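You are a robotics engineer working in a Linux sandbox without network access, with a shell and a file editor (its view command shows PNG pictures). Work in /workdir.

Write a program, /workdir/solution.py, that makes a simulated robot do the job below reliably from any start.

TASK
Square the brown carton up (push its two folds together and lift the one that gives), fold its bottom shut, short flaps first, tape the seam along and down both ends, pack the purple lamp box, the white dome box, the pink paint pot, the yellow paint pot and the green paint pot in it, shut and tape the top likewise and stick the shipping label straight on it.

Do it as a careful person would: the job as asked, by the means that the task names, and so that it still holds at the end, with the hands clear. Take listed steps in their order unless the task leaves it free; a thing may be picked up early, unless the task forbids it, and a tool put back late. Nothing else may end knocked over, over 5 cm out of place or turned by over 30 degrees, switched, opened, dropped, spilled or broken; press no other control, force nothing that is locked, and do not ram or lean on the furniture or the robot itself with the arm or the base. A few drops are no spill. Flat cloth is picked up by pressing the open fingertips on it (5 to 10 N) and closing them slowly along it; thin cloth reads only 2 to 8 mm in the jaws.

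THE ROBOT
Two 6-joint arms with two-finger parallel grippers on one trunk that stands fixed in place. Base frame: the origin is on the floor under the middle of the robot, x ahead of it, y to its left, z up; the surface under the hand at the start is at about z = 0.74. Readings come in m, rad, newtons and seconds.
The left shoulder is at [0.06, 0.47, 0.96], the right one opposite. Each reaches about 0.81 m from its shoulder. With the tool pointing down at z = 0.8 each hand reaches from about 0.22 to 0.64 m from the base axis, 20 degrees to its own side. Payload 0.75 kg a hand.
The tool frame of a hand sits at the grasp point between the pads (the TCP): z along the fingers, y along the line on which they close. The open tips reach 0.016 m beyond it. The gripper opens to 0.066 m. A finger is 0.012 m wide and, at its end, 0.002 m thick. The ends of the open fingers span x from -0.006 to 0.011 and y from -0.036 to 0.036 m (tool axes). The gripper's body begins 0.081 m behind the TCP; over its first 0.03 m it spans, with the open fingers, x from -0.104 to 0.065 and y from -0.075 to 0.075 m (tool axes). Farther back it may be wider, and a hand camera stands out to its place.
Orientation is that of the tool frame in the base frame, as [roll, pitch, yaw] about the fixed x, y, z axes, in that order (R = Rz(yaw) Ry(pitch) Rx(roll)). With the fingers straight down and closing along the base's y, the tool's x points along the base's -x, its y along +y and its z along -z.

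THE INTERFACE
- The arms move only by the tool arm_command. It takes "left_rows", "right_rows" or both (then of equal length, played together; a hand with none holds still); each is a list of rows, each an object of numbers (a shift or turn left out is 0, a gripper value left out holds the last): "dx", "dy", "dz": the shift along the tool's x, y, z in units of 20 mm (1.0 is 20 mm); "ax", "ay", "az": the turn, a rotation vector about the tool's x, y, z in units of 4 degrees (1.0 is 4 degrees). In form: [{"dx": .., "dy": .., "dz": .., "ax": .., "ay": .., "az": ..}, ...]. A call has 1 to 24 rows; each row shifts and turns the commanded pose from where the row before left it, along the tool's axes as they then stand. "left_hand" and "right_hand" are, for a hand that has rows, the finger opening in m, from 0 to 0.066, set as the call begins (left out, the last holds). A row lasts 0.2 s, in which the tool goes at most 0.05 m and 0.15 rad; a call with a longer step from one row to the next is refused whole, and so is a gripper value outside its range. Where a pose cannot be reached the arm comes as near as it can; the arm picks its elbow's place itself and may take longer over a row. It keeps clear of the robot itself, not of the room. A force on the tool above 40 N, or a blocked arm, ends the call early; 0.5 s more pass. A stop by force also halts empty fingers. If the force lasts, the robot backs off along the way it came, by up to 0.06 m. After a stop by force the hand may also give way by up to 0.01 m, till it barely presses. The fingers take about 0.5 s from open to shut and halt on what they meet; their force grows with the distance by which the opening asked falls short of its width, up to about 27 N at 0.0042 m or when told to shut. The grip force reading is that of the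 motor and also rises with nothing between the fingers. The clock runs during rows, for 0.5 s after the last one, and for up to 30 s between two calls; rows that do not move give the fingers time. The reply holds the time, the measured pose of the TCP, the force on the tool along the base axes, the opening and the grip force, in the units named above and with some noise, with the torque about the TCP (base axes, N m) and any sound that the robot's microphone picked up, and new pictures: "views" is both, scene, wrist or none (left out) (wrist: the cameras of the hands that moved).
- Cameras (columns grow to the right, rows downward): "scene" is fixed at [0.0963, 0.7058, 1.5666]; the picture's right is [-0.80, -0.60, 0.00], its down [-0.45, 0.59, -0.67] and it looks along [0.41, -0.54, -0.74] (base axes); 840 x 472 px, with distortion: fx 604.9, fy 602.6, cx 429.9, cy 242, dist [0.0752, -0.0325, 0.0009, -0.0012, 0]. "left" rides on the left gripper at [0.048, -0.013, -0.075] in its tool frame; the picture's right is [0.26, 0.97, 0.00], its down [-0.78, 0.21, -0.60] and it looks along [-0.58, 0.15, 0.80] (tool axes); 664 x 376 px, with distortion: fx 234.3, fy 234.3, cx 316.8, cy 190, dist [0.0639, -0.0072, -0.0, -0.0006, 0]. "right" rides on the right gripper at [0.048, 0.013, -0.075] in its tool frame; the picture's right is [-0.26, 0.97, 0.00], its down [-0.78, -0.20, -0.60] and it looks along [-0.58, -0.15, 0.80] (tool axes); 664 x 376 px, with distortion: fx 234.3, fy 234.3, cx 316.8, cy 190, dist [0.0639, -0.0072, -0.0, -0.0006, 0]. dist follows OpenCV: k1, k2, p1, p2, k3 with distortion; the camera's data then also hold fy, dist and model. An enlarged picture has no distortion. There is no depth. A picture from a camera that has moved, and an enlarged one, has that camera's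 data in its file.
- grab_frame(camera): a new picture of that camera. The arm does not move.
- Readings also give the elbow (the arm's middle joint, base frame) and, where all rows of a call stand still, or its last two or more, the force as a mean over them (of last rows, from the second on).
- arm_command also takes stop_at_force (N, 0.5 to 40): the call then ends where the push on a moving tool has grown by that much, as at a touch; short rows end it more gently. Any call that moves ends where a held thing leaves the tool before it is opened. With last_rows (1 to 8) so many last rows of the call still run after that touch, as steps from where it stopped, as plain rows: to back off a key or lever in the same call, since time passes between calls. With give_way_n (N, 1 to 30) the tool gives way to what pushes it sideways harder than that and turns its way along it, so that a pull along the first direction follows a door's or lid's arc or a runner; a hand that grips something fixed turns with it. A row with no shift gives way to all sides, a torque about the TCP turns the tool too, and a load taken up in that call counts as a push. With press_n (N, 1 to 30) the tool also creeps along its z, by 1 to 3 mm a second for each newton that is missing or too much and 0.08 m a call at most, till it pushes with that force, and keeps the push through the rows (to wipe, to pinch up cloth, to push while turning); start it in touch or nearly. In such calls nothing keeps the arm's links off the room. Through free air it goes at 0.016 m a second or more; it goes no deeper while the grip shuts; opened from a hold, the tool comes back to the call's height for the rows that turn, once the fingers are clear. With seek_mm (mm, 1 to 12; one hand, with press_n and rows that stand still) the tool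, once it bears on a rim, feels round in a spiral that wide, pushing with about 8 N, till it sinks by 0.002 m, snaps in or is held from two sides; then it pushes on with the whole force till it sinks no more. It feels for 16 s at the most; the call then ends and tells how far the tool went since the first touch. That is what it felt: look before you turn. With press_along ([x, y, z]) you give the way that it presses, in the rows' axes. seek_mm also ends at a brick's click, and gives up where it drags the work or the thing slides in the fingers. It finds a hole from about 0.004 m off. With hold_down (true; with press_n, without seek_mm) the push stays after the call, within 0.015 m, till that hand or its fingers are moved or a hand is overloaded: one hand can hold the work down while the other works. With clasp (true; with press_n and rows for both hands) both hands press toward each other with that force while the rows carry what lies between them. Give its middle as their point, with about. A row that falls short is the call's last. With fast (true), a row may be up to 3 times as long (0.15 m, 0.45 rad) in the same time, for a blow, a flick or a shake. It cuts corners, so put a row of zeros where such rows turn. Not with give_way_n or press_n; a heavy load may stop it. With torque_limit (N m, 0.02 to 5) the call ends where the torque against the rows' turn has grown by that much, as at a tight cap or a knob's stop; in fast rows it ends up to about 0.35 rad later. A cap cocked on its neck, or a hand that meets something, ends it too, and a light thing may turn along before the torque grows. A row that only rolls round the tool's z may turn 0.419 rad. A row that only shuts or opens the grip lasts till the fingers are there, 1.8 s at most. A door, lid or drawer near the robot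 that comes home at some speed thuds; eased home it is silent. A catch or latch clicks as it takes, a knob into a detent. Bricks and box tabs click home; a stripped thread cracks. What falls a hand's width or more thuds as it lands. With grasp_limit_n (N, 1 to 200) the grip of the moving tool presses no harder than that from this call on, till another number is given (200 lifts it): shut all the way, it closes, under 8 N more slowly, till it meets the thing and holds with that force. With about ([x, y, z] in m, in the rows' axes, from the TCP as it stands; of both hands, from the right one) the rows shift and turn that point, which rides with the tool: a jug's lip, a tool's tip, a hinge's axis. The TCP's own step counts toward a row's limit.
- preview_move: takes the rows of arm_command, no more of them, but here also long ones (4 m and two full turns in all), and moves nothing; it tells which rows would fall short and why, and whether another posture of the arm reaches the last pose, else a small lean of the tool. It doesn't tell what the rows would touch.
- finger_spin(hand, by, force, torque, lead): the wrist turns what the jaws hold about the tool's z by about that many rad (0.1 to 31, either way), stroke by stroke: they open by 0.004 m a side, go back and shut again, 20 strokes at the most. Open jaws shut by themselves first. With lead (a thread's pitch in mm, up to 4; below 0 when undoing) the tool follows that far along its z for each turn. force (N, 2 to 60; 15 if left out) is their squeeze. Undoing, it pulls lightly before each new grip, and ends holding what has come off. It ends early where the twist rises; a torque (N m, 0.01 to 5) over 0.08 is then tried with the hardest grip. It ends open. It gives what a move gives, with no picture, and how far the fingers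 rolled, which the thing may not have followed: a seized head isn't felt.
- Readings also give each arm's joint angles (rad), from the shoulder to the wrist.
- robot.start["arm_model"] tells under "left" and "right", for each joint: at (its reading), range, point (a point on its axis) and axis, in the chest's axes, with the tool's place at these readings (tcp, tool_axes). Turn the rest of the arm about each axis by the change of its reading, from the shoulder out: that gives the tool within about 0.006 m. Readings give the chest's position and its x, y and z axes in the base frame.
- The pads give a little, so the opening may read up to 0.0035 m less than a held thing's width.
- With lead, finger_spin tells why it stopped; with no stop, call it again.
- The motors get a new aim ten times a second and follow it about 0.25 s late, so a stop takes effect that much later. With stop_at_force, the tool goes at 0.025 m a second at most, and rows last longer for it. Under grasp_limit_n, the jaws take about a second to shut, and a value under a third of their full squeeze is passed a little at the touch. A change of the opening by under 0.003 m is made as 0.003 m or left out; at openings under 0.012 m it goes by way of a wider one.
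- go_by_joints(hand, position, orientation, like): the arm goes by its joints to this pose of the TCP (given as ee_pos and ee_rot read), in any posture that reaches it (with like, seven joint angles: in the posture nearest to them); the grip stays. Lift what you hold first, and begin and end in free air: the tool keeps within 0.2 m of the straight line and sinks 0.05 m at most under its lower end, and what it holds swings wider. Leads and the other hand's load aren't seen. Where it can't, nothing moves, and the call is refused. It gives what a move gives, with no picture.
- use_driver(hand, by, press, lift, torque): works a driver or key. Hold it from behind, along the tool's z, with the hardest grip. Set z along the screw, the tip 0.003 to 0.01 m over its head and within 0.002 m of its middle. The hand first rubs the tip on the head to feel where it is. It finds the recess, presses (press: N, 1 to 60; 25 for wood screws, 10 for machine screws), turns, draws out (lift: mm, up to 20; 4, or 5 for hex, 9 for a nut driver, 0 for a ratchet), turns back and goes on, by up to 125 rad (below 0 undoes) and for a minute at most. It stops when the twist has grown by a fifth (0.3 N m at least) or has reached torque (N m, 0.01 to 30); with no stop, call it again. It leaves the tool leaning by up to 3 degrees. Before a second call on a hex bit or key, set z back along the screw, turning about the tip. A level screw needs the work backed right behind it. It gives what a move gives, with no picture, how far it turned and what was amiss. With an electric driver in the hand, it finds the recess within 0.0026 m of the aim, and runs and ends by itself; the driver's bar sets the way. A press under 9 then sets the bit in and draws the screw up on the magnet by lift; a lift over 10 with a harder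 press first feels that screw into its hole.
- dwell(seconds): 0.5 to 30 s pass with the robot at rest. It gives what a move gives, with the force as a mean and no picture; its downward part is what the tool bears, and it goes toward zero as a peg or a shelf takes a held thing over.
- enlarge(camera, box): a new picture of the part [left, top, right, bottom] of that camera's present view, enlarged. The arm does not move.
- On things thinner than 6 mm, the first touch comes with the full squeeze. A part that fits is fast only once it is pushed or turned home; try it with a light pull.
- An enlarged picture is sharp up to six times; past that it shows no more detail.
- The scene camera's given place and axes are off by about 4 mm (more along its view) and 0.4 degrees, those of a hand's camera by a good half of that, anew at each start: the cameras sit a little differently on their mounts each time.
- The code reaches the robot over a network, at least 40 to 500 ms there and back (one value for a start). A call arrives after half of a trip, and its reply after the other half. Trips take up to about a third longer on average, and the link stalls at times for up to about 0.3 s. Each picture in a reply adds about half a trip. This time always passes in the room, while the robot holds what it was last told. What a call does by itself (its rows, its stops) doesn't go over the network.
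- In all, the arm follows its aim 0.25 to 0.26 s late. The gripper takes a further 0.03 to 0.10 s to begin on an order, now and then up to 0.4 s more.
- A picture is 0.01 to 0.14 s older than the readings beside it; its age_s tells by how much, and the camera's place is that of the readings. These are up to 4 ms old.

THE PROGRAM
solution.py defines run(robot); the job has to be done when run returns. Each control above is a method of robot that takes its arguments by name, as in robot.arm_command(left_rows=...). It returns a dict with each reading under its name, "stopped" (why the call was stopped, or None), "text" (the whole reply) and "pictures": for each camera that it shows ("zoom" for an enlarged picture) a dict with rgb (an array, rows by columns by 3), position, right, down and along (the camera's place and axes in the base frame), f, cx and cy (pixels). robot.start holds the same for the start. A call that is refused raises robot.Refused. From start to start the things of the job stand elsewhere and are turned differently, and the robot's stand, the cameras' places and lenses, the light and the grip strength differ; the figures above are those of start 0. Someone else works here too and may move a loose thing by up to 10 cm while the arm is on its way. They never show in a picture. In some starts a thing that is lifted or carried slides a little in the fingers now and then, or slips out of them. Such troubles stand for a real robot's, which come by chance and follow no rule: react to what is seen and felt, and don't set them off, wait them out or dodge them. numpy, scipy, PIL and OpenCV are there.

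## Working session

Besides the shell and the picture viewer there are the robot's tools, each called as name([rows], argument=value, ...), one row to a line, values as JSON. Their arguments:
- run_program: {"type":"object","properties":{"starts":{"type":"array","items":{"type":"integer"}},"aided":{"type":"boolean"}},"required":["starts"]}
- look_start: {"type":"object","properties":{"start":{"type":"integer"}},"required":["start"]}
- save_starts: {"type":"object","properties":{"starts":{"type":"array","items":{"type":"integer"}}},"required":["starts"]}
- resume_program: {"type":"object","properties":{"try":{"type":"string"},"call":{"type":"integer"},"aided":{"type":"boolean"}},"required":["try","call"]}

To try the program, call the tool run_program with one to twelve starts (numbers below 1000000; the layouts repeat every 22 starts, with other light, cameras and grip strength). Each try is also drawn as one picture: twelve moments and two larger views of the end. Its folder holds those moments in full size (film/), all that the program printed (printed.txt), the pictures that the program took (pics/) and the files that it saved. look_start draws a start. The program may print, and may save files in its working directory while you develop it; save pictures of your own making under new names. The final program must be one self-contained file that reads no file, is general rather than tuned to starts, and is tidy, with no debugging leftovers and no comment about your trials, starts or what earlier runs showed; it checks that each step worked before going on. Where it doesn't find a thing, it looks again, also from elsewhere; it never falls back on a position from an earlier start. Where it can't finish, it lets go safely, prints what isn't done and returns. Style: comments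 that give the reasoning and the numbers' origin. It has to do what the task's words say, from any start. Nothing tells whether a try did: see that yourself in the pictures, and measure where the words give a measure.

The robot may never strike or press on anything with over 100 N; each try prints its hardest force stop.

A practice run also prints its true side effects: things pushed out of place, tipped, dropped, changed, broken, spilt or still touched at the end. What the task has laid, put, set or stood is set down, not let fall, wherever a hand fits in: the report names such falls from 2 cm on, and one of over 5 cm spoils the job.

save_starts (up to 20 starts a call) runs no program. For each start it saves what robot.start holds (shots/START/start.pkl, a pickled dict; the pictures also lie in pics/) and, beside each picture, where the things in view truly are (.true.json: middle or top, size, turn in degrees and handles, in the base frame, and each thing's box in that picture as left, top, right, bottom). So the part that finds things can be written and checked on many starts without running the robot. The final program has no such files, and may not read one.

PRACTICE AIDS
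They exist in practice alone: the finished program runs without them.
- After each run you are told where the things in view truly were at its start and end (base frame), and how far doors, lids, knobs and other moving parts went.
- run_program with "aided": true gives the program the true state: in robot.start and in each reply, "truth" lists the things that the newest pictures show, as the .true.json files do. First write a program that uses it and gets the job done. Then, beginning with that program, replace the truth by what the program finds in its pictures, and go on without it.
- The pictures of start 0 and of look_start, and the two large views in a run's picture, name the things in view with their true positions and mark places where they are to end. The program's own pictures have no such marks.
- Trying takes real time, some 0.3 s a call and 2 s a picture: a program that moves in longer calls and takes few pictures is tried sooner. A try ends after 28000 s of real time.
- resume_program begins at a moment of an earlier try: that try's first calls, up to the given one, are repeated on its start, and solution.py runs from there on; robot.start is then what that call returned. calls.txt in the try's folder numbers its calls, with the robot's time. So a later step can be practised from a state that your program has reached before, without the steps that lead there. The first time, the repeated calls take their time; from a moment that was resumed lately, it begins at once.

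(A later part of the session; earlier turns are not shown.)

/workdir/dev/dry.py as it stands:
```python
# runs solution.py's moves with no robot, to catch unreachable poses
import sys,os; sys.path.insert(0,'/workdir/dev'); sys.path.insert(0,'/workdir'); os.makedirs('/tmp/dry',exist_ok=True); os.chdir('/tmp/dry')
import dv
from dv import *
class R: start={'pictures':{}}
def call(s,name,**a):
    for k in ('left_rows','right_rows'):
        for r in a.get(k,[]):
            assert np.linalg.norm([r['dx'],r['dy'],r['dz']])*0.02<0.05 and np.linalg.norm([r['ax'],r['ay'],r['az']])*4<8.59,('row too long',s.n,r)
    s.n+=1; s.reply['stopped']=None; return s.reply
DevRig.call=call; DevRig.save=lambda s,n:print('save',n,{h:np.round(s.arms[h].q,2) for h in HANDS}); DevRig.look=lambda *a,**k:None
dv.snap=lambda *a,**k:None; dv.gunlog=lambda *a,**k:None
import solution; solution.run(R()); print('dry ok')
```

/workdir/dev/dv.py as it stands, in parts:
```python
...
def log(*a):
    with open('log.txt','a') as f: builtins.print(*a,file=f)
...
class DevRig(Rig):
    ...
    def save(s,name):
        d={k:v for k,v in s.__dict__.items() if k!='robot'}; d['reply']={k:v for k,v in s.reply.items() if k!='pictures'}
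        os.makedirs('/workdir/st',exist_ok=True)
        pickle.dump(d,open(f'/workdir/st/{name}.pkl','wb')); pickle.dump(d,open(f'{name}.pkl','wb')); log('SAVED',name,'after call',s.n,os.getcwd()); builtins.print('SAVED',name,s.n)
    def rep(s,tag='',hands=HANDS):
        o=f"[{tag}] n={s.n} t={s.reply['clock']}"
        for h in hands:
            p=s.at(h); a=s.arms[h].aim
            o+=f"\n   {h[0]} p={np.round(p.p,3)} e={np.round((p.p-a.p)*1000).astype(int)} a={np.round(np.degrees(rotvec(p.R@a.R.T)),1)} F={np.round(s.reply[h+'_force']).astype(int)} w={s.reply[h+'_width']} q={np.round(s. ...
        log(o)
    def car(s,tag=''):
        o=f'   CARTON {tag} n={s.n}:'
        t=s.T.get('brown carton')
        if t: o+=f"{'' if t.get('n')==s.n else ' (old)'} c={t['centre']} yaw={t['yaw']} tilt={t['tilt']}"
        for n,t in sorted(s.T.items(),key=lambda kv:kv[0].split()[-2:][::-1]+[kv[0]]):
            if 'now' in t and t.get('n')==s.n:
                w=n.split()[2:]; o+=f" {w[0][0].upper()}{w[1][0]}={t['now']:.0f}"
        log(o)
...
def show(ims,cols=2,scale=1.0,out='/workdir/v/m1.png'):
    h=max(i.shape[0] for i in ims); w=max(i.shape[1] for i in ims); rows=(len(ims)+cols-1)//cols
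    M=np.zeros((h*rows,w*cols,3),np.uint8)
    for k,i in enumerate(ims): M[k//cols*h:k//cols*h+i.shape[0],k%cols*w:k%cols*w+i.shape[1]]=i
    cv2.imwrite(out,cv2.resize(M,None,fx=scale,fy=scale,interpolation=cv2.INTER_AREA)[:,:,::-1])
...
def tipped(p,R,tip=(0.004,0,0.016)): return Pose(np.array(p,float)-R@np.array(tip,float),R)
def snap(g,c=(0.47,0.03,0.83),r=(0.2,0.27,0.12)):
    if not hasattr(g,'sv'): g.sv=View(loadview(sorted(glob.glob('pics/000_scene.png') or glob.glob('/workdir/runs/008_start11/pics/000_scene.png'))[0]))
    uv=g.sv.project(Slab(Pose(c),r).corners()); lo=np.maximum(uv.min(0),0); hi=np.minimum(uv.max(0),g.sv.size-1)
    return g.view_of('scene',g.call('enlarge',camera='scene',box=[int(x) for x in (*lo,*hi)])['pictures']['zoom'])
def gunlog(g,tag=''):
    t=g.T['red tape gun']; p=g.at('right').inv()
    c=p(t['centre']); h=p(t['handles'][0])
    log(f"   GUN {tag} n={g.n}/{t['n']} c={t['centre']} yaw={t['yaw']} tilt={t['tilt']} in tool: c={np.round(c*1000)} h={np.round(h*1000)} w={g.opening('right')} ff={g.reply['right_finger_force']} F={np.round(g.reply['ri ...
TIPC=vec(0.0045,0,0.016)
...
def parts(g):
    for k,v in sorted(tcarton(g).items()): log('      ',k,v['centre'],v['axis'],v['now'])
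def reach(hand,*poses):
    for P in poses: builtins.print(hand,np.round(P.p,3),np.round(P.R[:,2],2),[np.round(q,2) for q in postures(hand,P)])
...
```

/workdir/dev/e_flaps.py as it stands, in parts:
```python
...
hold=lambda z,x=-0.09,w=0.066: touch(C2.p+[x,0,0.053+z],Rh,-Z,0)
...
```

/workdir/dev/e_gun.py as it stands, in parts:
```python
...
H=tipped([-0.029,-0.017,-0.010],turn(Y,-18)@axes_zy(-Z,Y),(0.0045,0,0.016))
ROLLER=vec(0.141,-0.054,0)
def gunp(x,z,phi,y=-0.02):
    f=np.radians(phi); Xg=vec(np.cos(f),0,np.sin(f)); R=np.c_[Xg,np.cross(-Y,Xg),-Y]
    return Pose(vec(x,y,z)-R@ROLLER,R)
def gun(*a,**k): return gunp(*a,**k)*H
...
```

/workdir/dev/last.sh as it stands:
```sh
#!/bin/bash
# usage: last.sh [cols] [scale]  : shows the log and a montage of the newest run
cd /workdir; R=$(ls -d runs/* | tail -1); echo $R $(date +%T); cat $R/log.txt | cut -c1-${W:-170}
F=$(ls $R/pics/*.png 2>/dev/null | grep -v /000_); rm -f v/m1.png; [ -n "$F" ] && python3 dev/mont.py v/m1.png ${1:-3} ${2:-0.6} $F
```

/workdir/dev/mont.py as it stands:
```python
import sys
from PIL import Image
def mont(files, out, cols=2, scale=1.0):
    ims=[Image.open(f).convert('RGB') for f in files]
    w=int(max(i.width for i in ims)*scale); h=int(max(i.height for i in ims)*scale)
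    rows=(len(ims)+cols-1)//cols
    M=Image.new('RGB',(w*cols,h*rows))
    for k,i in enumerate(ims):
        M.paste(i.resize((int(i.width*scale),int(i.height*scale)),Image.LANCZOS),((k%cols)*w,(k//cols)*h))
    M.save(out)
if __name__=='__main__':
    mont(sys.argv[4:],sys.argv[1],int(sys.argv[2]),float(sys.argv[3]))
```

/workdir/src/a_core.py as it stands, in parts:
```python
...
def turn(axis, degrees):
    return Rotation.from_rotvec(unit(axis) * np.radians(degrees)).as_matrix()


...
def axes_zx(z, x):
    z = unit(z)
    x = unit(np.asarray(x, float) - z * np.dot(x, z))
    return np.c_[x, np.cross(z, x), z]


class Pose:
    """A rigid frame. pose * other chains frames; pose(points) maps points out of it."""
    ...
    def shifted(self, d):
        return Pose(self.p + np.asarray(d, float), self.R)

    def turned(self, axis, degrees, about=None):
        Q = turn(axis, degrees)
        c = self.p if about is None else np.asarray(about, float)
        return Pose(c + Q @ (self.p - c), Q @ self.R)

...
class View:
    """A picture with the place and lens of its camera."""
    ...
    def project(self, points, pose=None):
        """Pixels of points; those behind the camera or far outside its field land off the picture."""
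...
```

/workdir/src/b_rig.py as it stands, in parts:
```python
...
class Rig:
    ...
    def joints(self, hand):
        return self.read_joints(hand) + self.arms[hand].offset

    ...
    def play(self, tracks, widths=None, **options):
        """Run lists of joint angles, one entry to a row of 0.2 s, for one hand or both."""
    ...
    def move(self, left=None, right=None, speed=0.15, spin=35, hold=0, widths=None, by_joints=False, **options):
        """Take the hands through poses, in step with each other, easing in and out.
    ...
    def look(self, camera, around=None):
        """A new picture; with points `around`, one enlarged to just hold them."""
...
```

View /workdir/v/m1.png

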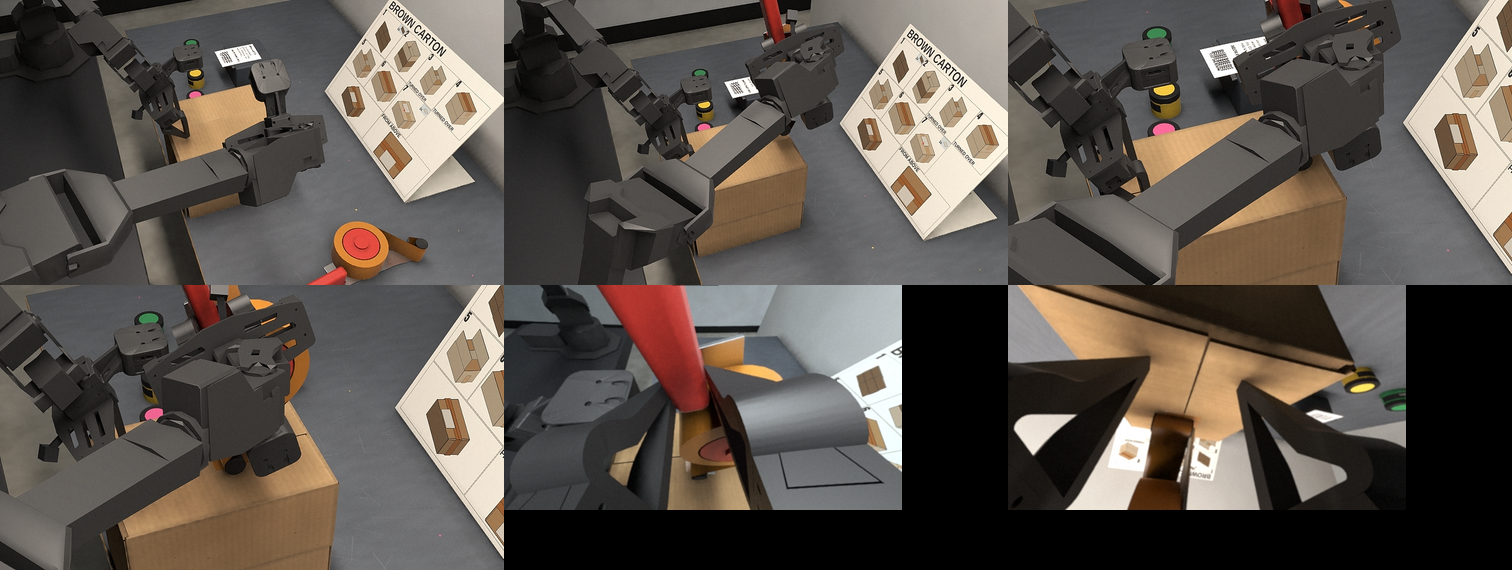

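View /workdir/runs/042_start11/film.png

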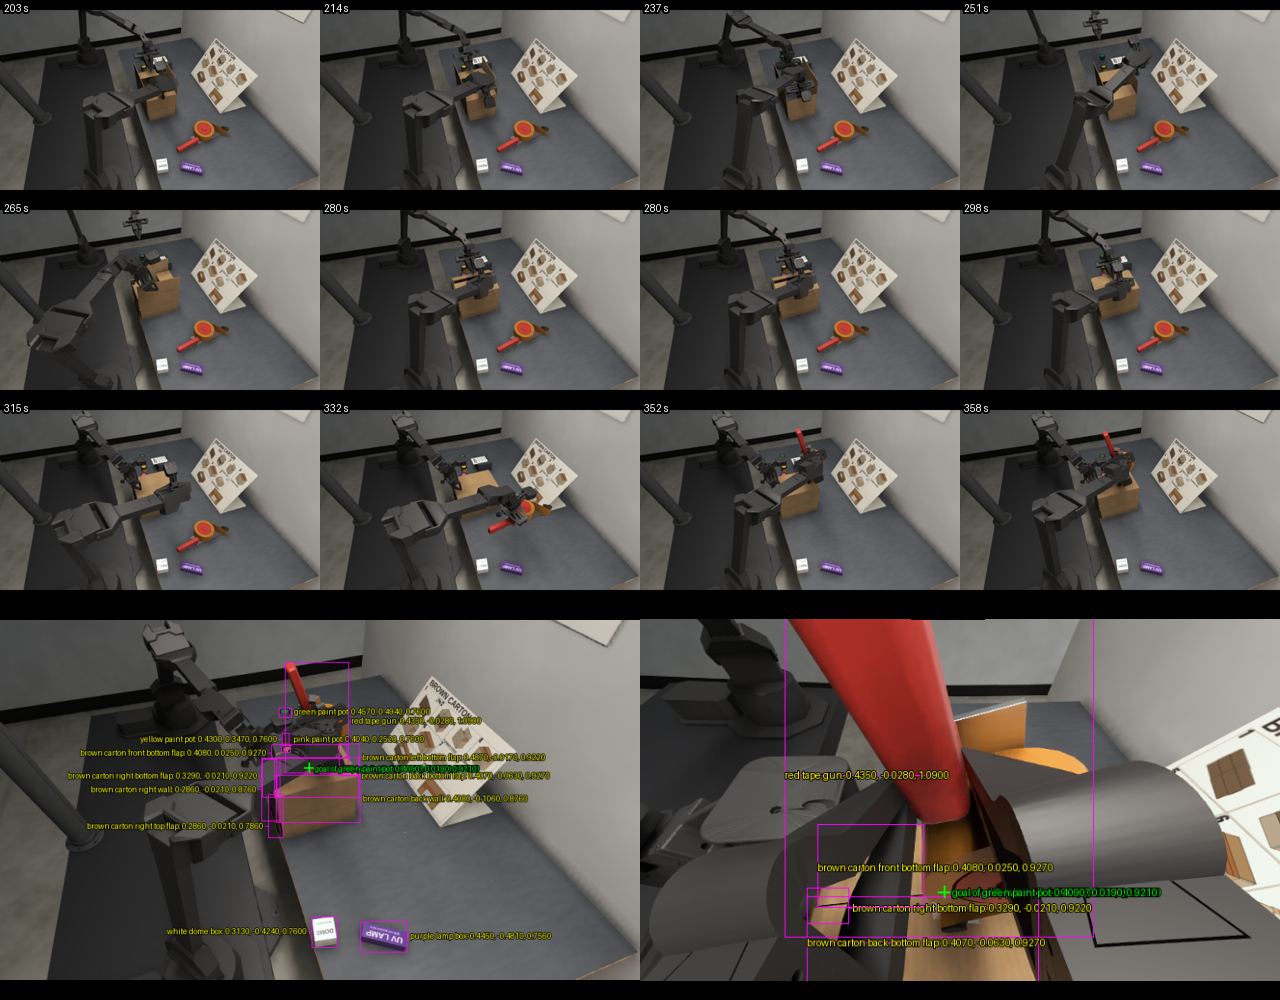

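```bash
cd /workdir && ls runs/042_start11/pics; python3 -c "
import cv2,glob,numpy as np
f=sorted(glob.glob('runs/042_start11/pics/*right.png'))[-1]; g=sorted(glob.glob('runs/042_start11/pics/*left.png'))[-1]
cv2.imwrite('v/m1.png',np.vstack([cv2.resize(cv2.imread(x),None,fx=1.6,fy=1.6,interpolation=cv2.INTER_CUBIC) for x in (f,g)]))"
```

```text
154_zoom.json
154_zoom.png
163_zoom.json
163_zoom.png
168_zoom.json
168_zoom.png
173_zoom.json
173_zoom.png
174_right.json
174_right.png
175_left.json
175_left.png
```

View /workdir/v/m1.png

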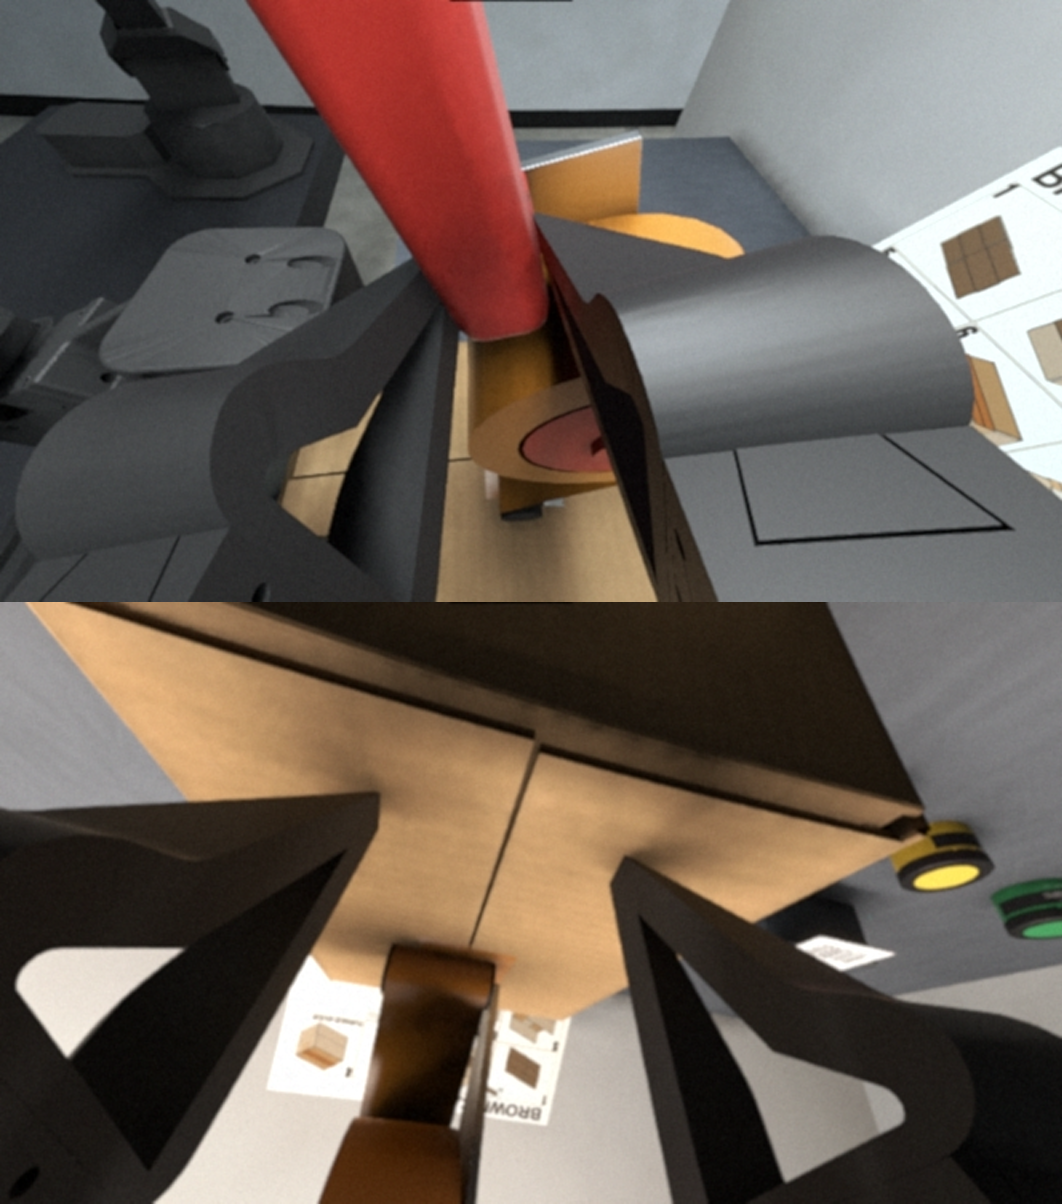

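```bash
cd /workdir && ls runs/025_start11 runs/025_start11/pics && cat > /tmp/g.py <<'EOF'
import sys; sys.path.insert(0,'/workdir/dev')
from dv import *
G=Pose([0.559,-0.336,0.769],turn(Z,10))
ims=[]
for f in sorted(glob.glob('runs/025_start11/z*.pkl')):
    pic,p,R=pickle.load(open(f,'rb')); v=View(pic,Pose(p,R))
    ims.append(cv2.resize(v.rgb,None,fx=1,fy=1))
    xs=np.arange(0.06,0.18,0.00025); ys=np.arange(0.01,-0.085,-0.00025)
    P=np.stack(np.meshgrid(xs,ys,[-0.027],indexing='xy'),-1).reshape(-1,3)
    uv=v.project(G(P)).reshape(len(ys),len(xs),2).astype(np.float32)
    im=cv2.remap(v.rgb,uv[...,0],uv[...,1],cv2.INTER_LINEAR)
    for x in np.arange(0.06,0.18,0.02): cv2.line(im,(int((x-0.06)*4000),0),(int((x-0.06)*4000),8),(0,255,0))
    for y in np.arange(0,-0.085,-0.02): cv2.line(im,(0,int((0.01-y)*4000)),(8,int((0.01-y)*4000)),(0,255,0))
    cv2.circle(im,(int((0.141-0.06)*4000),int((0.01+0.054)*4000)),48,(0,255,0))
    ims.append(im)
show(ims[0::2]+ims[1::2],3,0.75)
EOF
python3 /tmp/g.py
```

```text
runs/025_start11:
calls.txt
film
film.png
log.txt
pics
printed.txt
solution.py
z53.pkl

runs/025_start11/pics:
077_right.json
077_right.png
078_zoom.json
078_zoom.png
```

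View /workdir/v/m1.png

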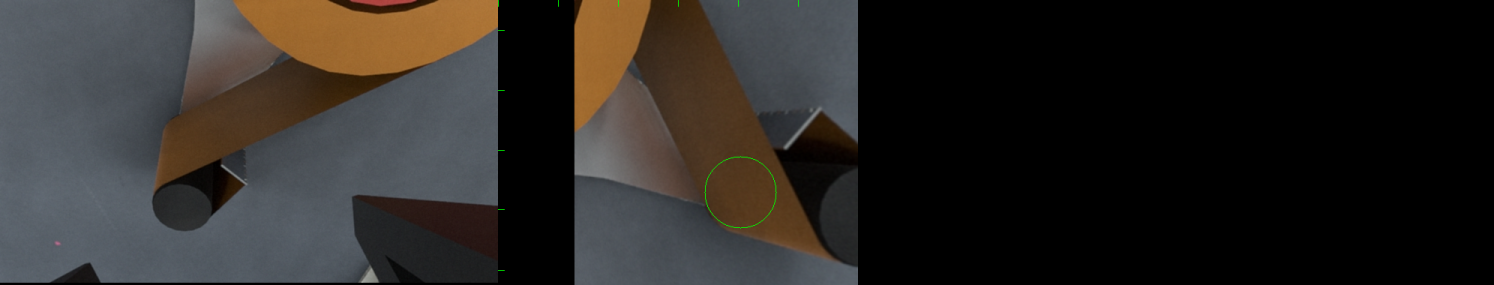

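```bash
cd /workdir && python3 - <<'EOF'
s=open('dev/dv.py').read()
s=s.replace("w={s.reply[h+'_width']} q=","w={s.reply[h+'_width']} eq={np.round(np.degrees(s.joints(h)-s.arms[h].q),1)} q=")
s+='''
def settle(g,hand,n=2):
    arm=g.arms[hand]
    for _ in range(n):
        arm.trim=arm.trim+(arm.q-g.joints(hand))*0.9; g.play({hand:[arm.q]*2})
'''
open('dev/dv.py','w').write(s)
EOF
cat > solution.py <<'EOF'
import sys; sys.path.insert(0,'/workdir/dev')
from dv import *
from e_gun import *
def roller(g): return np.round((g.at('right')*H.inv())(ROLLER),4)
def run(robot):
    g=DevRig(robot,'/workdir/runs/042_start11/gunup.pkl')
    settle(g,'right',1); g.rep('',['right'])
    ph=-80
    g.move(right=[gun(0.56,0.97,ph),gun(0.56,0.885,ph)],speed=0.06); g.rep('',['right']); log(roller(g))
    for x in (0.547,0.542,0.537,0.532):
        g.move(right=gun(x,0.885,ph),speed=0.03,hold=1); g.rep('press',['right']); gunlog(g); g.car(); log(roller(g))
    snap(g,(0.54,0,0.90),(0.08,0.08,0.08))
    for z in (0.90,0.92):
        g.move(right=gun(x,z,ph),speed=0.03,hold=1); g.rep('up',['right']); g.car(); log(roller(g))
    g.move(right=[gun(0.53,0.928,ph),gun(0.524,0.933,ph),gun(0.51,0.933,ph)],speed=0.02,hold=1); g.rep('corner',['right']); g.car(); log(roller(g))
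    g.move(right=gun(0.44,0.933,-70),speed=0.03,hold=1); g.rep('top',['right']); g.car(); log(roller(g)); gunlog(g)
    snap(g,(0.52,0,0.91),(0.08,0.08,0.06)); g.save('half')
    g.move(left=hold(0.03),speed=0.03); g.car()
    g.move(left=hold(0.03).shifted([0.0,0.13,0.02])); g.car(); g.look('left')
EOF
python3 dev/dry.py
```

```text
Traceback (most recent call last):
  File "/workdir/dev/dry.py", line 13, in <module>
    import solution; solution.run(R()); print('dry ok')
                     ~~~~~~~~~~~~^^^^^
  File "/workdir/solution.py", line 9, in run
    g.move(right=[gun(0.56,0.97,ph),gun(0.56,0.885,ph)],speed=0.06); g.rep('',['right']); log(roller(g))
    ~~~~~~^^^^^^^^^^^^^^^^^^^^^^^^^^^^^^^^^^^^^^^^^^^^^^^^^^^^^^^^^
  File "/workdir/src/b_rig.py", line 137, in move
    fine = {hand: self.trace(hand, way + way[-1:] * (legs - len(way)), by_joints) for hand, way in ways.items()}
                  ~~~~~~~~~~^^^^^^^^^^^^^^^^^^^^^^^^^^^^^^^^^^^^^^^^^^^^^^^^^^^^^
  File "/workdir/src/b_rig.py", line 166, in trace
    track.append(arm.solve(forward(hand, begin).toward(goal, t), track[-1]))
                 ~~~~~~~~~^^^^^^^^^^^^^^^^^^^^^^^^^^^^^^^^^^^^^^^^^^^^^^^^^
  File "/workdir/src/b_rig.py", line 38, in solve
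    raise Trouble(f"the {self.hand} hand cannot reach {np.round(pose.p, 3)}")
dv.Trouble: the right hand cannot reach [ 0.567 -0.027  1.144]
```

resume_program(try="042_start11", call=122, aided=true)

```text
start 11: the program crashed; ended at 342 s after 1 calls; force stops 0; side effects: parcel back bottom is still touched; parcel front bottom is still touched; parcel gun is still touched; picture: runs/043_start11/film.png
truly, at the start (base frame, m): brown carton middle [0.48, 0.085, 0.742], turned -90.0 degrees; purple lamp box middle [0.445, -0.481, 0.756], turned 147.0 degrees; brown carton inside top [0.435, 0.085, 0.828], turned -90.0 degrees; white dome box middle [0.313, -0.424, 0.76], turned 169.0 degrees; pink paint pot middle [0.404, 0.252, 0.76], turned 4.0 degrees; yellow paint pot middle [0.43, 0.347, 0.76], turned -136.0 degrees; green paint pot middle [0.457, 0.494, 0.76], turned -67.0 degrees; shipping label middle [0.555, 0.34, 0.815], turned -90.0 degrees; brown carton back bottom flap middle [0.386, -0.085, 0.752], turned to 0.0 degrees (shut 90.0, open 0.0); brown carton left bottom flap middle [0.39, 0.12, 0.749], turned to 0.0 degrees (shut 90.0, open 0.0); label feeder middle [0.581, 0.34, 0.777], turned -90.0 degrees; brown carton right bottom flap middle [0.39, -0.12, 0.745], turned to -0.0 degrees (shut 90.0, open 0.0); brown carton left wall middle [0.48, 0.12, 0.749], turned to 2.0 degrees (shut 90.0, open 0.0); brown carton front bottom flap middle [0.386, 0.085, 0.742], turned to 0.0 degrees (shut 90.0, open 0.0); brown carton back wall middle [0.48, -0.085, 0.752], turned to 178.0 degrees (shut 90.0, open 0.0); brown carton right wall middle [0.48, -0.12, 0.745], turned to 2.0 degrees (shut 90.0, open 0.0)
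truly, at the end (base frame, m): brown carton middle [0.408, 0.067, 0.876], turned -179.0 degrees; purple lamp box middle [0.445, -0.481, 0.756], turned 147.0 degrees; brown carton inside top [0.409, -0.019, 0.921], turned -179.0 degrees; white dome box middle [0.313, -0.424, 0.76], turned 169.0 degrees; pink paint pot middle [0.404, 0.252, 0.76], turned 4.0 degrees; yellow paint pot middle [0.43, 0.347, 0.76], turned -136.0 degrees; green paint pot middle [0.457, 0.494, 0.76], turned -67.0 degrees; shipping label middle [0.555, 0.34, 0.815], turned -90.0 degrees; brown carton right bottom flap middle [0.329, -0.022, 0.923], turned to 90.0 degrees (shut 90.0, open 0.0); red tape gun middle [0.515, -0.022, 1.137], turned 1.0 degrees; brown carton right wall middle [0.286, -0.022, 0.876], turned to 89.1 degrees (shut 90.0, open 0.0); brown carton back bottom flap middle [0.408, -0.063, 0.928], turned to 89.3 degrees (shut 90.0, open 0.0); brown carton front bottom flap middle [0.408, 0.024, 0.927], turned to 90.3 degrees (shut 90.0, open 0.0); brown carton back wall middle [0.408, -0.106, 0.876], turned to 90.9 degrees (shut 90.0, open 0.0); brown carton right top flap middle [0.286, -0.022, 0.786], turned to -0.0 degrees (shut 90.0, open 0.0); brown carton left bottom flap middle [0.487, -0.018, 0.922], turned to 91.1 degrees (shut 90.0, open 0.0)
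truly, parts that move: brown carton back bottom flap turns from 90 (shut) to 0 (open) degrees: 0 at the start, 0 to 89.3 on the way, 89.3 at the end; brown carton left bottom flap turns from 90 (shut) to 0 (open) degrees: 0 at the start, 0 to 91.1 on the way, 91.1 at the end; brown carton right bottom flap turns from 90 (shut) to 0 (open) degrees: -0 at the start, -0 to 90 on the way, 90 at the end; brown carton left wall turns from 90 (shut) to 0 (open) degrees: 2 at the start, 2 to 2 on the way, 2 at the end; brown carton front bottom flap turns from 90 (shut) to 0 (open) degrees: 0 at the start, 0 to 90.3 on the way, 90.3 at the end; brown carton back wall turns from 90 (shut) to 0 (open) degrees: 178 at the start, 90.8 to 178 on the way, 90.9 at the end; brown carton right wall turns from 90 (shut) to 0 (open) degrees: 2 at the start, 2 to 89.2 on the way, 89.1 at the end; brown carton right top flap turns from 90 (shut) to 0 (open) degrees: -0 at the start, -0 to -0 on the way, -0 at the end
Traceback (most recent call last):
  File "solution.py", line 9, in run
    g.move(right=[gun(0.56,0.97,ph),gun(0.56,0.885,ph)],speed=0.06); g.rep('',['right']); log(roller(g))
    ~~~~~~^^^^^^^^^^^^^^^^^^^^^^^^^^^^^^^^^^^^^^^^^^^^^^^^^^^^^^^^^
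  File "/workdir/src/b_rig.py", line 137, in move
    fine = {hand: self.trace(hand, way + way[-1:] * (legs - len(way)), by_joints) for hand, way in ways.items()}
                  ~~~~~~~~~~^^^^^^^^^^^^^^^^^^^^^^^^^^^^^^^^^^^^^^^^^^^^^^^^^^^^^
  File "/workdir/src/b_rig.py", line 166, in trace
    track.append(arm.solve(forward(hand, begin).toward(goal, t), track[-1]))
                 ~~~~~~~~~^^^^^^^^^^^^^^^^^^^^^^^^^^^^^^^^^^^^^^^^^^^^^^^^^
  File "/workdir/src/b_rig.py", line 38, in solve
    raise Trouble(f"the {self.hand} hand cannot reach {np.round(pose.p, 3)}")
dv.Trouble: the right hand cannot reach [ 0.567 -0.027  1.144]
```

```bash
cd /workdir && W=150 dev/last.sh 2 0.8 | sed 's/ q=.*//'
```

```text
runs/043_start11 07:42:13
[] n=123 t=342.0
   r p=[ 0.493 -0.027  1.161] e=[ 1  0 -4] a=[-0.1  0.8 -0.4] F=[-6 -4 -7] w=0.0217 eq=[ 0.   0.1  0.4 -0.  -0.3  0.5]
```

View /workdir/v/m1.png

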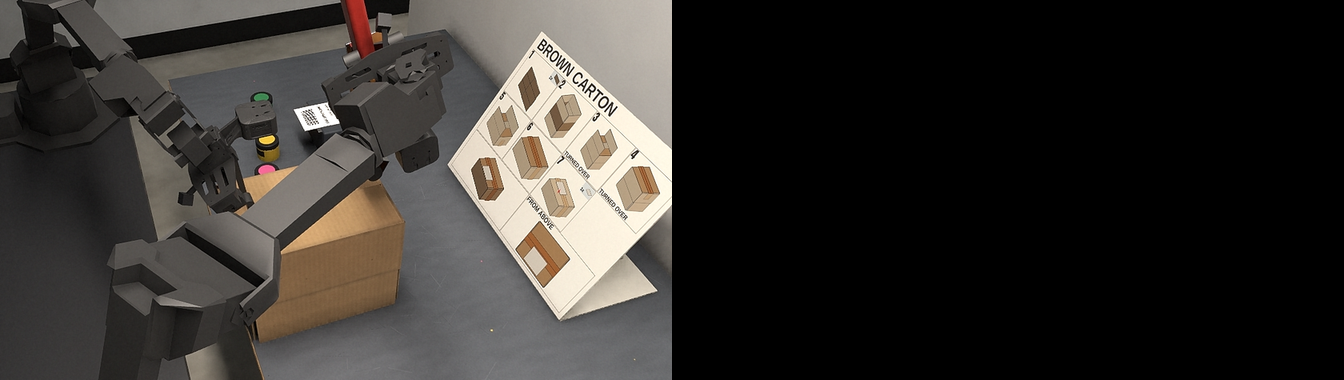

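```bash
cd /workdir && sed -i 's/ph=-80/ph=-77/; s/gun(0.56,0.97,ph),gun(0.56,0.885,ph)/gun(0.556,0.96,-62),gun(0.558,0.93,-68),gun(0.555,0.885,ph)/' solution.py && python3 dev/dry.py
```

```text
save half {'left': array([ 1.23,  0.63,  1.12, -0.43,  1.27,  1.33]), 'right': array([0.65, 0.24, 1.58, 1.4 , 0.78, 1.15])}
dry ok
```

resume_program(try="042_start11", call=122, aided=true)

```text
start 11: the program ran to its end; ended at 369 s after 15 calls; force stops 0; side effects: parcel gun is still touched; picture: runs/044_start11/film.png
truly, at the start (base frame, m): brown carton middle [0.48, 0.085, 0.742], turned -90.0 degrees; purple lamp box middle [0.445, -0.481, 0.756], turned 147.0 degrees; brown carton inside top [0.435, 0.085, 0.828], turned -90.0 degrees; white dome box middle [0.313, -0.424, 0.76], turned 169.0 degrees; pink paint pot middle [0.404, 0.252, 0.76], turned 4.0 degrees; yellow paint pot middle [0.43, 0.347, 0.76], turned -136.0 degrees; green paint pot middle [0.457, 0.494, 0.76], turned -67.0 degrees; shipping label middle [0.555, 0.34, 0.815], turned -90.0 degrees; brown carton back bottom flap middle [0.386, -0.085, 0.752], turned to 0.0 degrees (shut 90.0, open 0.0); brown carton left bottom flap middle [0.39, 0.12, 0.749], turned to 0.0 degrees (shut 90.0, open 0.0); label feeder middle [0.581, 0.34, 0.777], turned -90.0 degrees; brown carton right bottom flap middle [0.39, -0.12, 0.745], turned to -0.0 degrees (shut 90.0, open 0.0); brown carton left wall middle [0.48, 0.12, 0.749], turned to 2.0 degrees (shut 90.0, open 0.0); brown carton front bottom flap middle [0.386, 0.085, 0.742], turned to 0.0 degrees (shut 90.0, open 0.0); brown carton back wall middle [0.48, -0.085, 0.752], turned to 178.0 degrees (shut 90.0,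 open 0.0); brown carton right wall middle [0.48, -0.12, 0.745], turned to 2.0 degrees (shut 90.0, open 0.0)
truly, at the end (base frame, m): brown carton middle [0.408, 0.069, 0.876], turned -179.0 degrees; purple lamp box middle [0.445, -0.481, 0.756], turned 147.0 degrees; brown carton inside top [0.409, -0.018, 0.921], turned -179.0 degrees; white dome box middle [0.313, -0.424, 0.76], turned 169.0 degrees; pink paint pot middle [0.404, 0.252, 0.76], turned 4.0 degrees; yellow paint pot middle [0.43, 0.347, 0.76], turned -136.0 degrees; green paint pot middle [0.457, 0.494, 0.76], turned -67.0 degrees; shipping label middle [0.555, 0.34, 0.815], turned -90.0 degrees; red tape gun middle [0.442, -0.022, 1.091], turned 4.0 degrees; brown carton front bottom flap middle [0.408, 0.025, 0.927], turned to 90.2 degrees (shut 90.0, open 0.0); brown carton right bottom flap middle [0.329, -0.02, 0.923], turned to 90.0 degrees (shut 90.0, open 0.0); brown carton right wall middle [0.286, -0.021, 0.876], turned to 89.1 degrees (shut 90.0, open 0.0); brown carton back bottom flap middle [0.407, -0.062, 0.927], turned to 90.0 degrees (shut 90.0, open 0.0); brown carton left bottom flap middle [0.487, -0.016, 0.922], turned to 91.1 degrees (shut 90.0, open 0.0); brown carton front top flap middle [0.408, 0.067, 0.783], turned to 1.5 degrees (shut 90.0, open 0.0); brown carton back wall middle [0.408, -0.105, 0.876], turned to 90.9 degrees (shut 90.0, open 0.0)
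truly, parts that move: brown carton back bottom flap turns from 90 (shut) to 0 (open) degrees: 0 at the start, 0 to 90 on the way, 90 at the end; brown carton left bottom flap turns from 90 (shut) to 0 (open) degrees: 0 at the start, 0 to 91.1 on the way, 91.1 at the end; brown carton right bottom flap turns from 90 (shut) to 0 (open) degrees: -0 at the start, -0 to 90 on the way, 90 at the end; brown carton left wall turns from 90 (shut) to 0 (open) degrees: 2 at the start, 2 to 2 on the way, 2 at the end; brown carton front bottom flap turns from 90 (shut) to 0 (open) degrees: 0 at the start, 0 to 90.3 on the way, 90.2 at the end; brown carton back wall turns from 90 (shut) to 0 (open) degrees: 178 at the start, 90.9 to 178 on the way, 90.9 at the end; brown carton right wall turns from 90 (shut) to 0 (open) degrees: 2 at the start, 2 to 89.1 on the way, 89.1 at the end; brown carton right top flap turns from 90 (shut) to 0 (open) degrees: -0 at the start, -0 to -0 on the way, -0 at the end
SAVED half 134
```

```bash
cd /workdir && W=150 dev/last.sh 2 0.8 | sed 's/ q=.*//'
```

```text
runs/044_start11 07:43:37
[] n=123 t=342.0
   r p=[ 0.493 -0.027  1.161] e=[ 1  0 -4] a=[-0.1  0.8 -0.4] F=[-6 -4 -7] w=0.0217 eq=[ 0.   0.1  0.4 -0.  -0.3  0.5]
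[] n=124 t=345.2
   r p=[ 0.552 -0.028  1.06 ] e=[-1 -2  0] a=[-0.   0.4 -0.2] F=[-10  -4  -6] w=0.0217 eq=[-0.1 -0.4  0.7  0.1  0.   0.1]
[ 0.5532 -0.0219  0.885 ]
[press] n=125 t=346.8
   r p=[ 0.545 -0.026  1.052] e=[ 0  1 -7] a=[-0.5  0.8 -0.1] F=[11  5 -4] w=0.0217 eq=[ 0.1  0.4  0.4 -0.1 -0.2  0.3]
   GUN  n=125/125 c=[0.567, -0.021, 1.028] yaw=0.0 tilt=90 in tool: c=[-25.  17.  14.] h=[ 63.   0. -17.] w=0.0217 ff=32.6 F=[10.7  5.1 -3.8] T=[-0.09
   CARTON  n=125: c=[0.408, 0.067, 0.876] yaw=-179.0 tilt=90 Bb=89 Fb=90 Lb=91 Rb=90 Rt=-0 Bw=91 Rw=89
[ 0.5445 -0.0207  0.8776]
[press] n=126 t=348.4
   r p=[ 0.541 -0.027  1.052] e=[ 1  0 -8] a=[-0.6  0.4 -0.2] F=[12  6 -4] w=0.0217 eq=[ 0.   0.5  0.2 -0.3 -0.3 -0. ]
   GUN  n=126/126 c=[0.563, -0.022, 1.028] yaw=0.0 tilt=90 in tool: c=[-25.  16.  13.] h=[ 64.  -1. -17.] w=0.0217 ff=33.0 F=[12.   6.5 -4.4] T=[-0.13
   CARTON  n=126: c=[0.408, 0.067, 0.876] yaw=-179.0 tilt=90 Bb=89 Fb=90 Lb=91 Rb=90 Rt=-0 Bw=91 Rw=89
[ 0.5421 -0.0217  0.8774]
[press] n=127 t=350.0
   r p=[ 0.538 -0.027  1.053] e=[ 4  0 -6] a=[-0.5 -0.5 -0.1] F=[11  7 -5] w=0.0217 eq=[-0.1  0.9 -0.6 -0.4 -0.1 -0.5]
   GUN  n=127/127 c=[0.561, -0.022, 1.029] yaw=0.0 tilt=90 in tool: c=[-26.  16.  14.] h=[ 64.  -0. -16.] w=0.0217 ff=32.7 F=[11.2  6.8 -4.8] T=[-0.08
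   CARTON  n=127: c=[0.408, 0.067, 0.876] yaw=-179.0 tilt=90 Bb=89 Fb=90 Lb=91 Rb=90 Rt=-0 Bw=91 Rw=89
[ 0.5422 -0.0217  0.8786]
[press] n=128 t=351.6
   r p=[ 0.534 -0.029  1.054] e=[ 5 -3 -6] a=[-0.6 -1.1  0.1] F=[13  6 -4] w=0.0217 eq=[-0.4  0.7 -0.5 -0.5  0.  -1.2]
   GUN  n=128/128 c=[0.558, -0.024, 1.031] yaw=0.0 tilt=90 in tool: c=[-25.  17.  14.] h=[ 63.  -0. -17.] w=0.0217 ff=32.8 F=[12.8  6.2 -4.3] T=[-0.04
   CARTON  n=128: c=[0.408, 0.067, 0.876] yaw=-179.0 tilt=90 Bb=89 Fb=90 Lb=91 Rb=90 Rt=-0 Bw=91 Rw=89
[ 0.54   -0.0244  0.8791]
[up] n=130 t=353.8
   r p=[ 0.534 -0.029  1.067] e=[ 4 -3 -8] a=[-0.5 -1.4  0.3] F=[ 3  0 -8] w=0.0217 eq=[-0.4  0.6  0.1 -0.   0.  -2.1]
   CARTON  n=130: c=[0.408, 0.067, 0.876] yaw=-179.0 tilt=90 Bb=89 Fb=90 Lb=91 Rb=90 Rt=-0 Bw=91 Rw=89
[ 0.5402 -0.0243  0.8925]
[up] n=131 t=355.8
   r p=[ 0.534 -0.029  1.087] e=[ 4 -2 -7] a=[-0.5 -1.3  0.3] F=[ 3  0 -8] w=0.0217 eq=[-0.4  0.7 -0.2 -0.1  0.2 -1.9]
   CARTON  n=131: c=[0.408, 0.067, 0.876] yaw=-179.0 tilt=90 Bb=89 Fb=90 Lb=91 Rb=90 Rt=-0 Bw=91 Rw=89
[ 0.5401 -0.0241  0.9128]
   call 132 None ['heard: rip']
[corner] n=132 t=358.6
   r p=[ 0.508 -0.027  1.113] e=[1 0 6] a=[ 0.4 -0.9  0.2] F=[9 5 2] w=0.0217 eq=[-0.1 -0.  -0.7  0.1  0.3 -0.4]
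   CARTON  n=132: c=[0.408, 0.068, 0.876] yaw=-179.0 tilt=90 Bb=90 Fb=90 Lb=91 Rb=90 Rt=-0 Bw=91 Rw=89
[ 0.5135 -0.0193  0.9388]
   call 133 None ['heard: rip']
[top] n=133 t=363.0
   r p=[ 0.418 -0.026  1.111] e=[1 1 5] a=[ 0.6 -0.2 -0.1] F=[ 6  4 -1] w=0.0217 eq=[-0.   0.  -0.7  0.2  0.1  0.2]
   CARTON  n=133: c=[0.408, 0.068, 0.876] yaw=-179.0 tilt=90 Bb=90 Fb=90 Lb=91 Rb=90 Rt=-0 Bw=91 Rw=89
[ 0.442  -0.0172  0.9386]
   GUN  n=133/133 c=[0.443, -0.021, 1.091] yaw=4.0 tilt=91 in tool: c=[-25.  17.  13.] h=[ 63.  -2. -18.] w=0.0217 ff=33.2 F=[ 6.1  4.  -1.2] T=[-0.04
SAVED half after call 134 /workdir/runs/044_start11
   CARTON  n=135: c=[0.408, 0.069, 0.876] yaw=-179.0 tilt=90 Bb=90 Fb=90 Lb=91 Rb=90 Rt=-0 Bw=91 Rw=89
   CARTON  n=136: c=[0.408, 0.069, 0.876] yaw=-179.0 tilt=90 Bb=90 Fb=90 Lb=91 Rb=90 Rt=-0 Bw=91 Rw=89
```

View /workdir/v/m1.png

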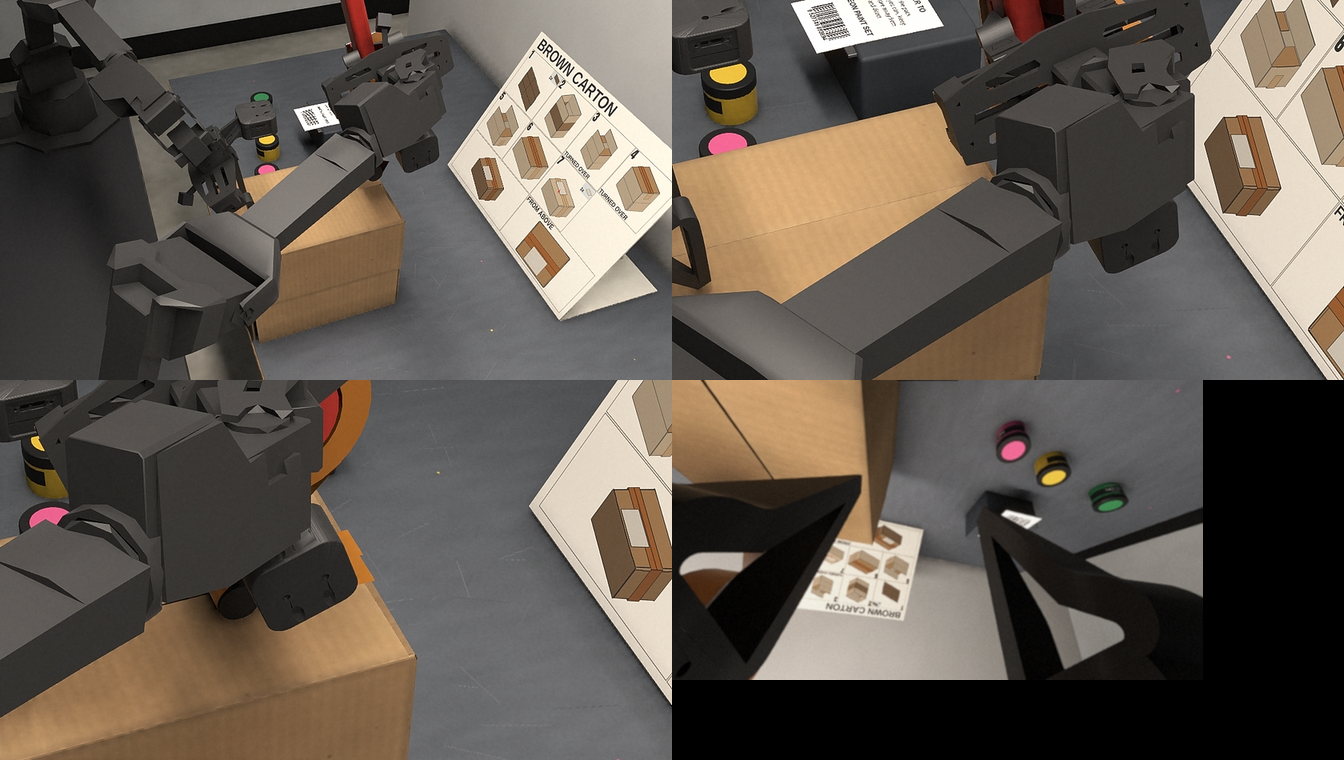

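```bash
cd /workdir && cat > solution.py <<'EOF'
import sys; sys.path.insert(0,'/workdir/dev')
from dv import *
from e_gun import *
def roller(g): return np.round((g.at('right')*H.inv())(ROLLER),4)
Rb=axes_zx(turn(X,-55)@-Z,Y)
back=lambda z,x=0.44: tipped([x,0.035,0.929+z],Rb,TIPC)
def run(robot):
    g=DevRig(robot,'/workdir/runs/044_start11/half.pkl')
    g.move(left=[hold(0.03),hold(0.03).shifted([0.0,0.13,0.02])],speed=0.06)
    g.move(left=back(0.04).shifted([0,0.08,0]),by_joints=True,widths={'left':0})
    g.move(right=gun(0.38,0.933,-60),speed=0.03); g.car()
    g.move(left=[back(0.03),back(-0.012)],speed=0.05); g.rep('hold',['left']); g.car()
    g.move(right=gun(0.30,0.933,-35),speed=0.03,hold=1); g.rep('top',['right']); g.car(); log(roller(g)); gunlog(g); g.save('nearend')
    for x,z in ((0.285,0.933),(0.282,0.922),(0.284,0.91),(0.286,0.895),(0.292,0.885),(0.298,0.875)):
        g.move(right=gun(x,z,-28),speed=0.02,hold=1); g.rep('down',['right']); g.car(); log(roller(g)); gunlog(g)
    snap(g,(0.28,0,0.90),(0.08,0.08,0.08)); g.save('down')
    for ph in (-45,-58,-70):
        g.move(right=gun(0.286,0.875,ph),speed=0.02,spin=15,hold=1); g.rep(str(ph),['right']); g.car(); log(roller(g)); gunlog(g)
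    snap(g,(0.28,0,0.90),(0.08,0.08,0.08))
    g.move(right=gun(0.24,0.875,-60),speed=0.02,hold=1); g.rep('off',['right']); g.car()
    snap(g,(0.28,0,0.90),(0.08,0.08,0.08))
    g.move(right=[gun(0.23,0.97,-60),gun(0.3,0.97,-60,y=-0.2)],speed=0.04,hold=1); g.rep('off',['right']); g.car()
    g.move(left=back(0.08).shifted([0,0.08,0])); g.car()
    snap(g,(0.41,0,0.90),(0.16,0.1,0.08)); g.look('left'); g.save('taped')
EOF
python3 dev/dry.py
```

```text
Traceback (most recent call last):
  File "/workdir/dev/dry.py", line 13, in <module>
    import solution; solution.run(R()); print('dry ok')
                     ~~~~~~~~~~~~^^^^^
  File "/workdir/solution.py", line 13, in run
    g.move(right=gun(0.30,0.933,-35),speed=0.03,hold=1); g.rep('top',['right']); g.car(); log(roller(g)); gunlog(g); g.save('nearend')
    ~~~~~~^^^^^^^^^^^^^^^^^^^^^^^^^^^^^^^^^^^^^^^^^^^^^
  File "/workdir/src/b_rig.py", line 137, in move
    fine = {hand: self.trace(hand, way + way[-1:] * (legs - len(way)), by_joints) for hand, way in ways.items()}
                  ~~~~~~~~~~^^^^^^^^^^^^^^^^^^^^^^^^^^^^^^^^^^^^^^^^^^^^^^^^^^^^^
  File "/workdir/src/b_rig.py", line 166, in trace
    track.append(arm.solve(forward(hand, begin).toward(goal, t), track[-1]))
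                 ~~~~~~~~~^^^^^^^^^^^^^^^^^^^^^^^^^^^^^^^^^^^^^^^^^^^^^^^^^
  File "/workdir/src/b_rig.py", line 38, in solve
    raise Trouble(f"the {self.hand} hand cannot reach {np.round(pose.p, 3)}")
dv.Trouble: the right hand cannot reach [ 0.181 -0.027  1.061]
```

```bash
cd /workdir && cat > /tmp/t.py <<'EOF'
import sys; sys.path.insert(0,'/workdir/dev')
from e_gun import *
reach('right',gun(0.38,0.933,-60),gun(0.34,0.933,-50),gun(0.32,0.933,-42),gun(0.30,0.933,-35),gun(0.284,0.91,-28),gun(0.286,0.875,-28),gun(0.286,0.875,-45),gun(0.286,0.875,-70))
EOF
python3 /tmp/t.py
```

```text
right [ 0.327 -0.027  1.099] [ 0.15  0.95 -0.27] [array([0.82, 0.02, 1.91, 1.63, 0.57, 0.78]), array([ 0.82,  0.02,  1.91, -1.51, -0.57, -2.37])]
right [ 0.259 -0.027  1.088] [ 0.2   0.95 -0.24] [array([ 1.01, -0.1 ,  2.12,  2.06,  0.39,  0.24]), array([ 1.01, -0.1 ,  2.12, -1.08, -0.39, -2.91])]
right [ 0.218 -0.027  1.075] [ 0.23  0.95 -0.21] [array([ 1.15, -0.14,  2.23,  2.61,  0.35, -0.4 ]), array([ 1.15, -0.14,  2.23, -0.53, -0.35,  2.74])]
right [ 0.181 -0.027  1.061] [ 0.25  0.95 -0.18] [array([ 1.3 , -0.15,  2.31,  3.11,  0.42, -0.96]), array([ 1.3 , -0.15,  2.31, -0.03, -0.42,  2.18])]
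right [ 0.151 -0.027  1.023] [ 0.27  0.95 -0.15] [array([ 1.43, -0.06,  2.41, -2.91,  0.65, -1.27]), array([ 1.43, -0.06,  2.41,  0.23, -0.65,  1.88])]
right [ 0.153 -0.027  0.988] [ 0.27  0.95 -0.15] [array([ 1.42,  0.05,  2.44, -2.96,  0.79, -1.21]), array([ 1.42,  0.05,  2.44,  0.18, -0.79,  1.93])]
right [ 0.191 -0.027  1.022] [ 0.22  0.95 -0.22] [array([ 1.24, -0.06,  2.35,  2.92,  0.51, -0.64]), array([ 1.24, -0.06,  2.35, -0.22, -0.51,  2.5 ])]
right [ 0.262 -0.027  1.048] [ 0.11  0.95 -0.29] [array([ 0.95, -0.02,  2.13,  1.94,  0.53,  0.62]), array([ 0.95, -0.02,  2.13, -1.2 , -0.53, -2.52])]
```

```bash
cd /workdir && cat > solution.py <<'EOF'
import sys; sys.path.insert(0,'/workdir/dev')
from dv import *
from e_gun import *
def roller(g): return np.round((g.at('right')*H.inv())(ROLLER),4)
def run(robot):
    g=DevRig(robot,'/workdir/runs/042_start11/gunup.pkl')
    g.right.trim=np.radians([0,-0.6,-0.5,0.3,0.3,0])
    g.move(g.left.aim.shifted([0,-0.06,0]),gun(0.5,0.99,-70,y=-0.08),speed=0.03); g.car(); parts(g)
    y=-0.075; ph=-90
    g.move(right=[gun(0.556,0.96,-62,y),gun(0.558,0.93,-72,y),gun(0.555,0.89,ph,y)],speed=0.06); g.rep('',['right']); log(roller(g))
    g.move(right=gun(0.543,0.89,ph,y),speed=0.03,hold=1); g.rep('press',['right']);log(roller(g)); g.save('wall')
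    G=gunp(0.543,0.89,ph,y)
    for i,a in enumerate((2,4,6,8,11,14)):
        for dz in (0,0.005):
            g.move(right=(G.turned(Y,a,G(H.p))*H).shifted([-0.0005*a,0,dz+0.005*i]),speed=0.03,hold=1)
        g.rep(str(a),['right']); gunlog(g); g.car(); log(roller(g))
    snap(g,(0.54,-0.07,0.90),(0.08,0.08,0.08))
EOF
python3 dev/dry.py
```

```text
save wall {'left': array([ 1.27,  0.94,  0.53, -0.42,  1.53,  1.25]), 'right': array([0.36, 0.8 , 0.78, 1.24, 1.22, 1.67])}
dry ok
```

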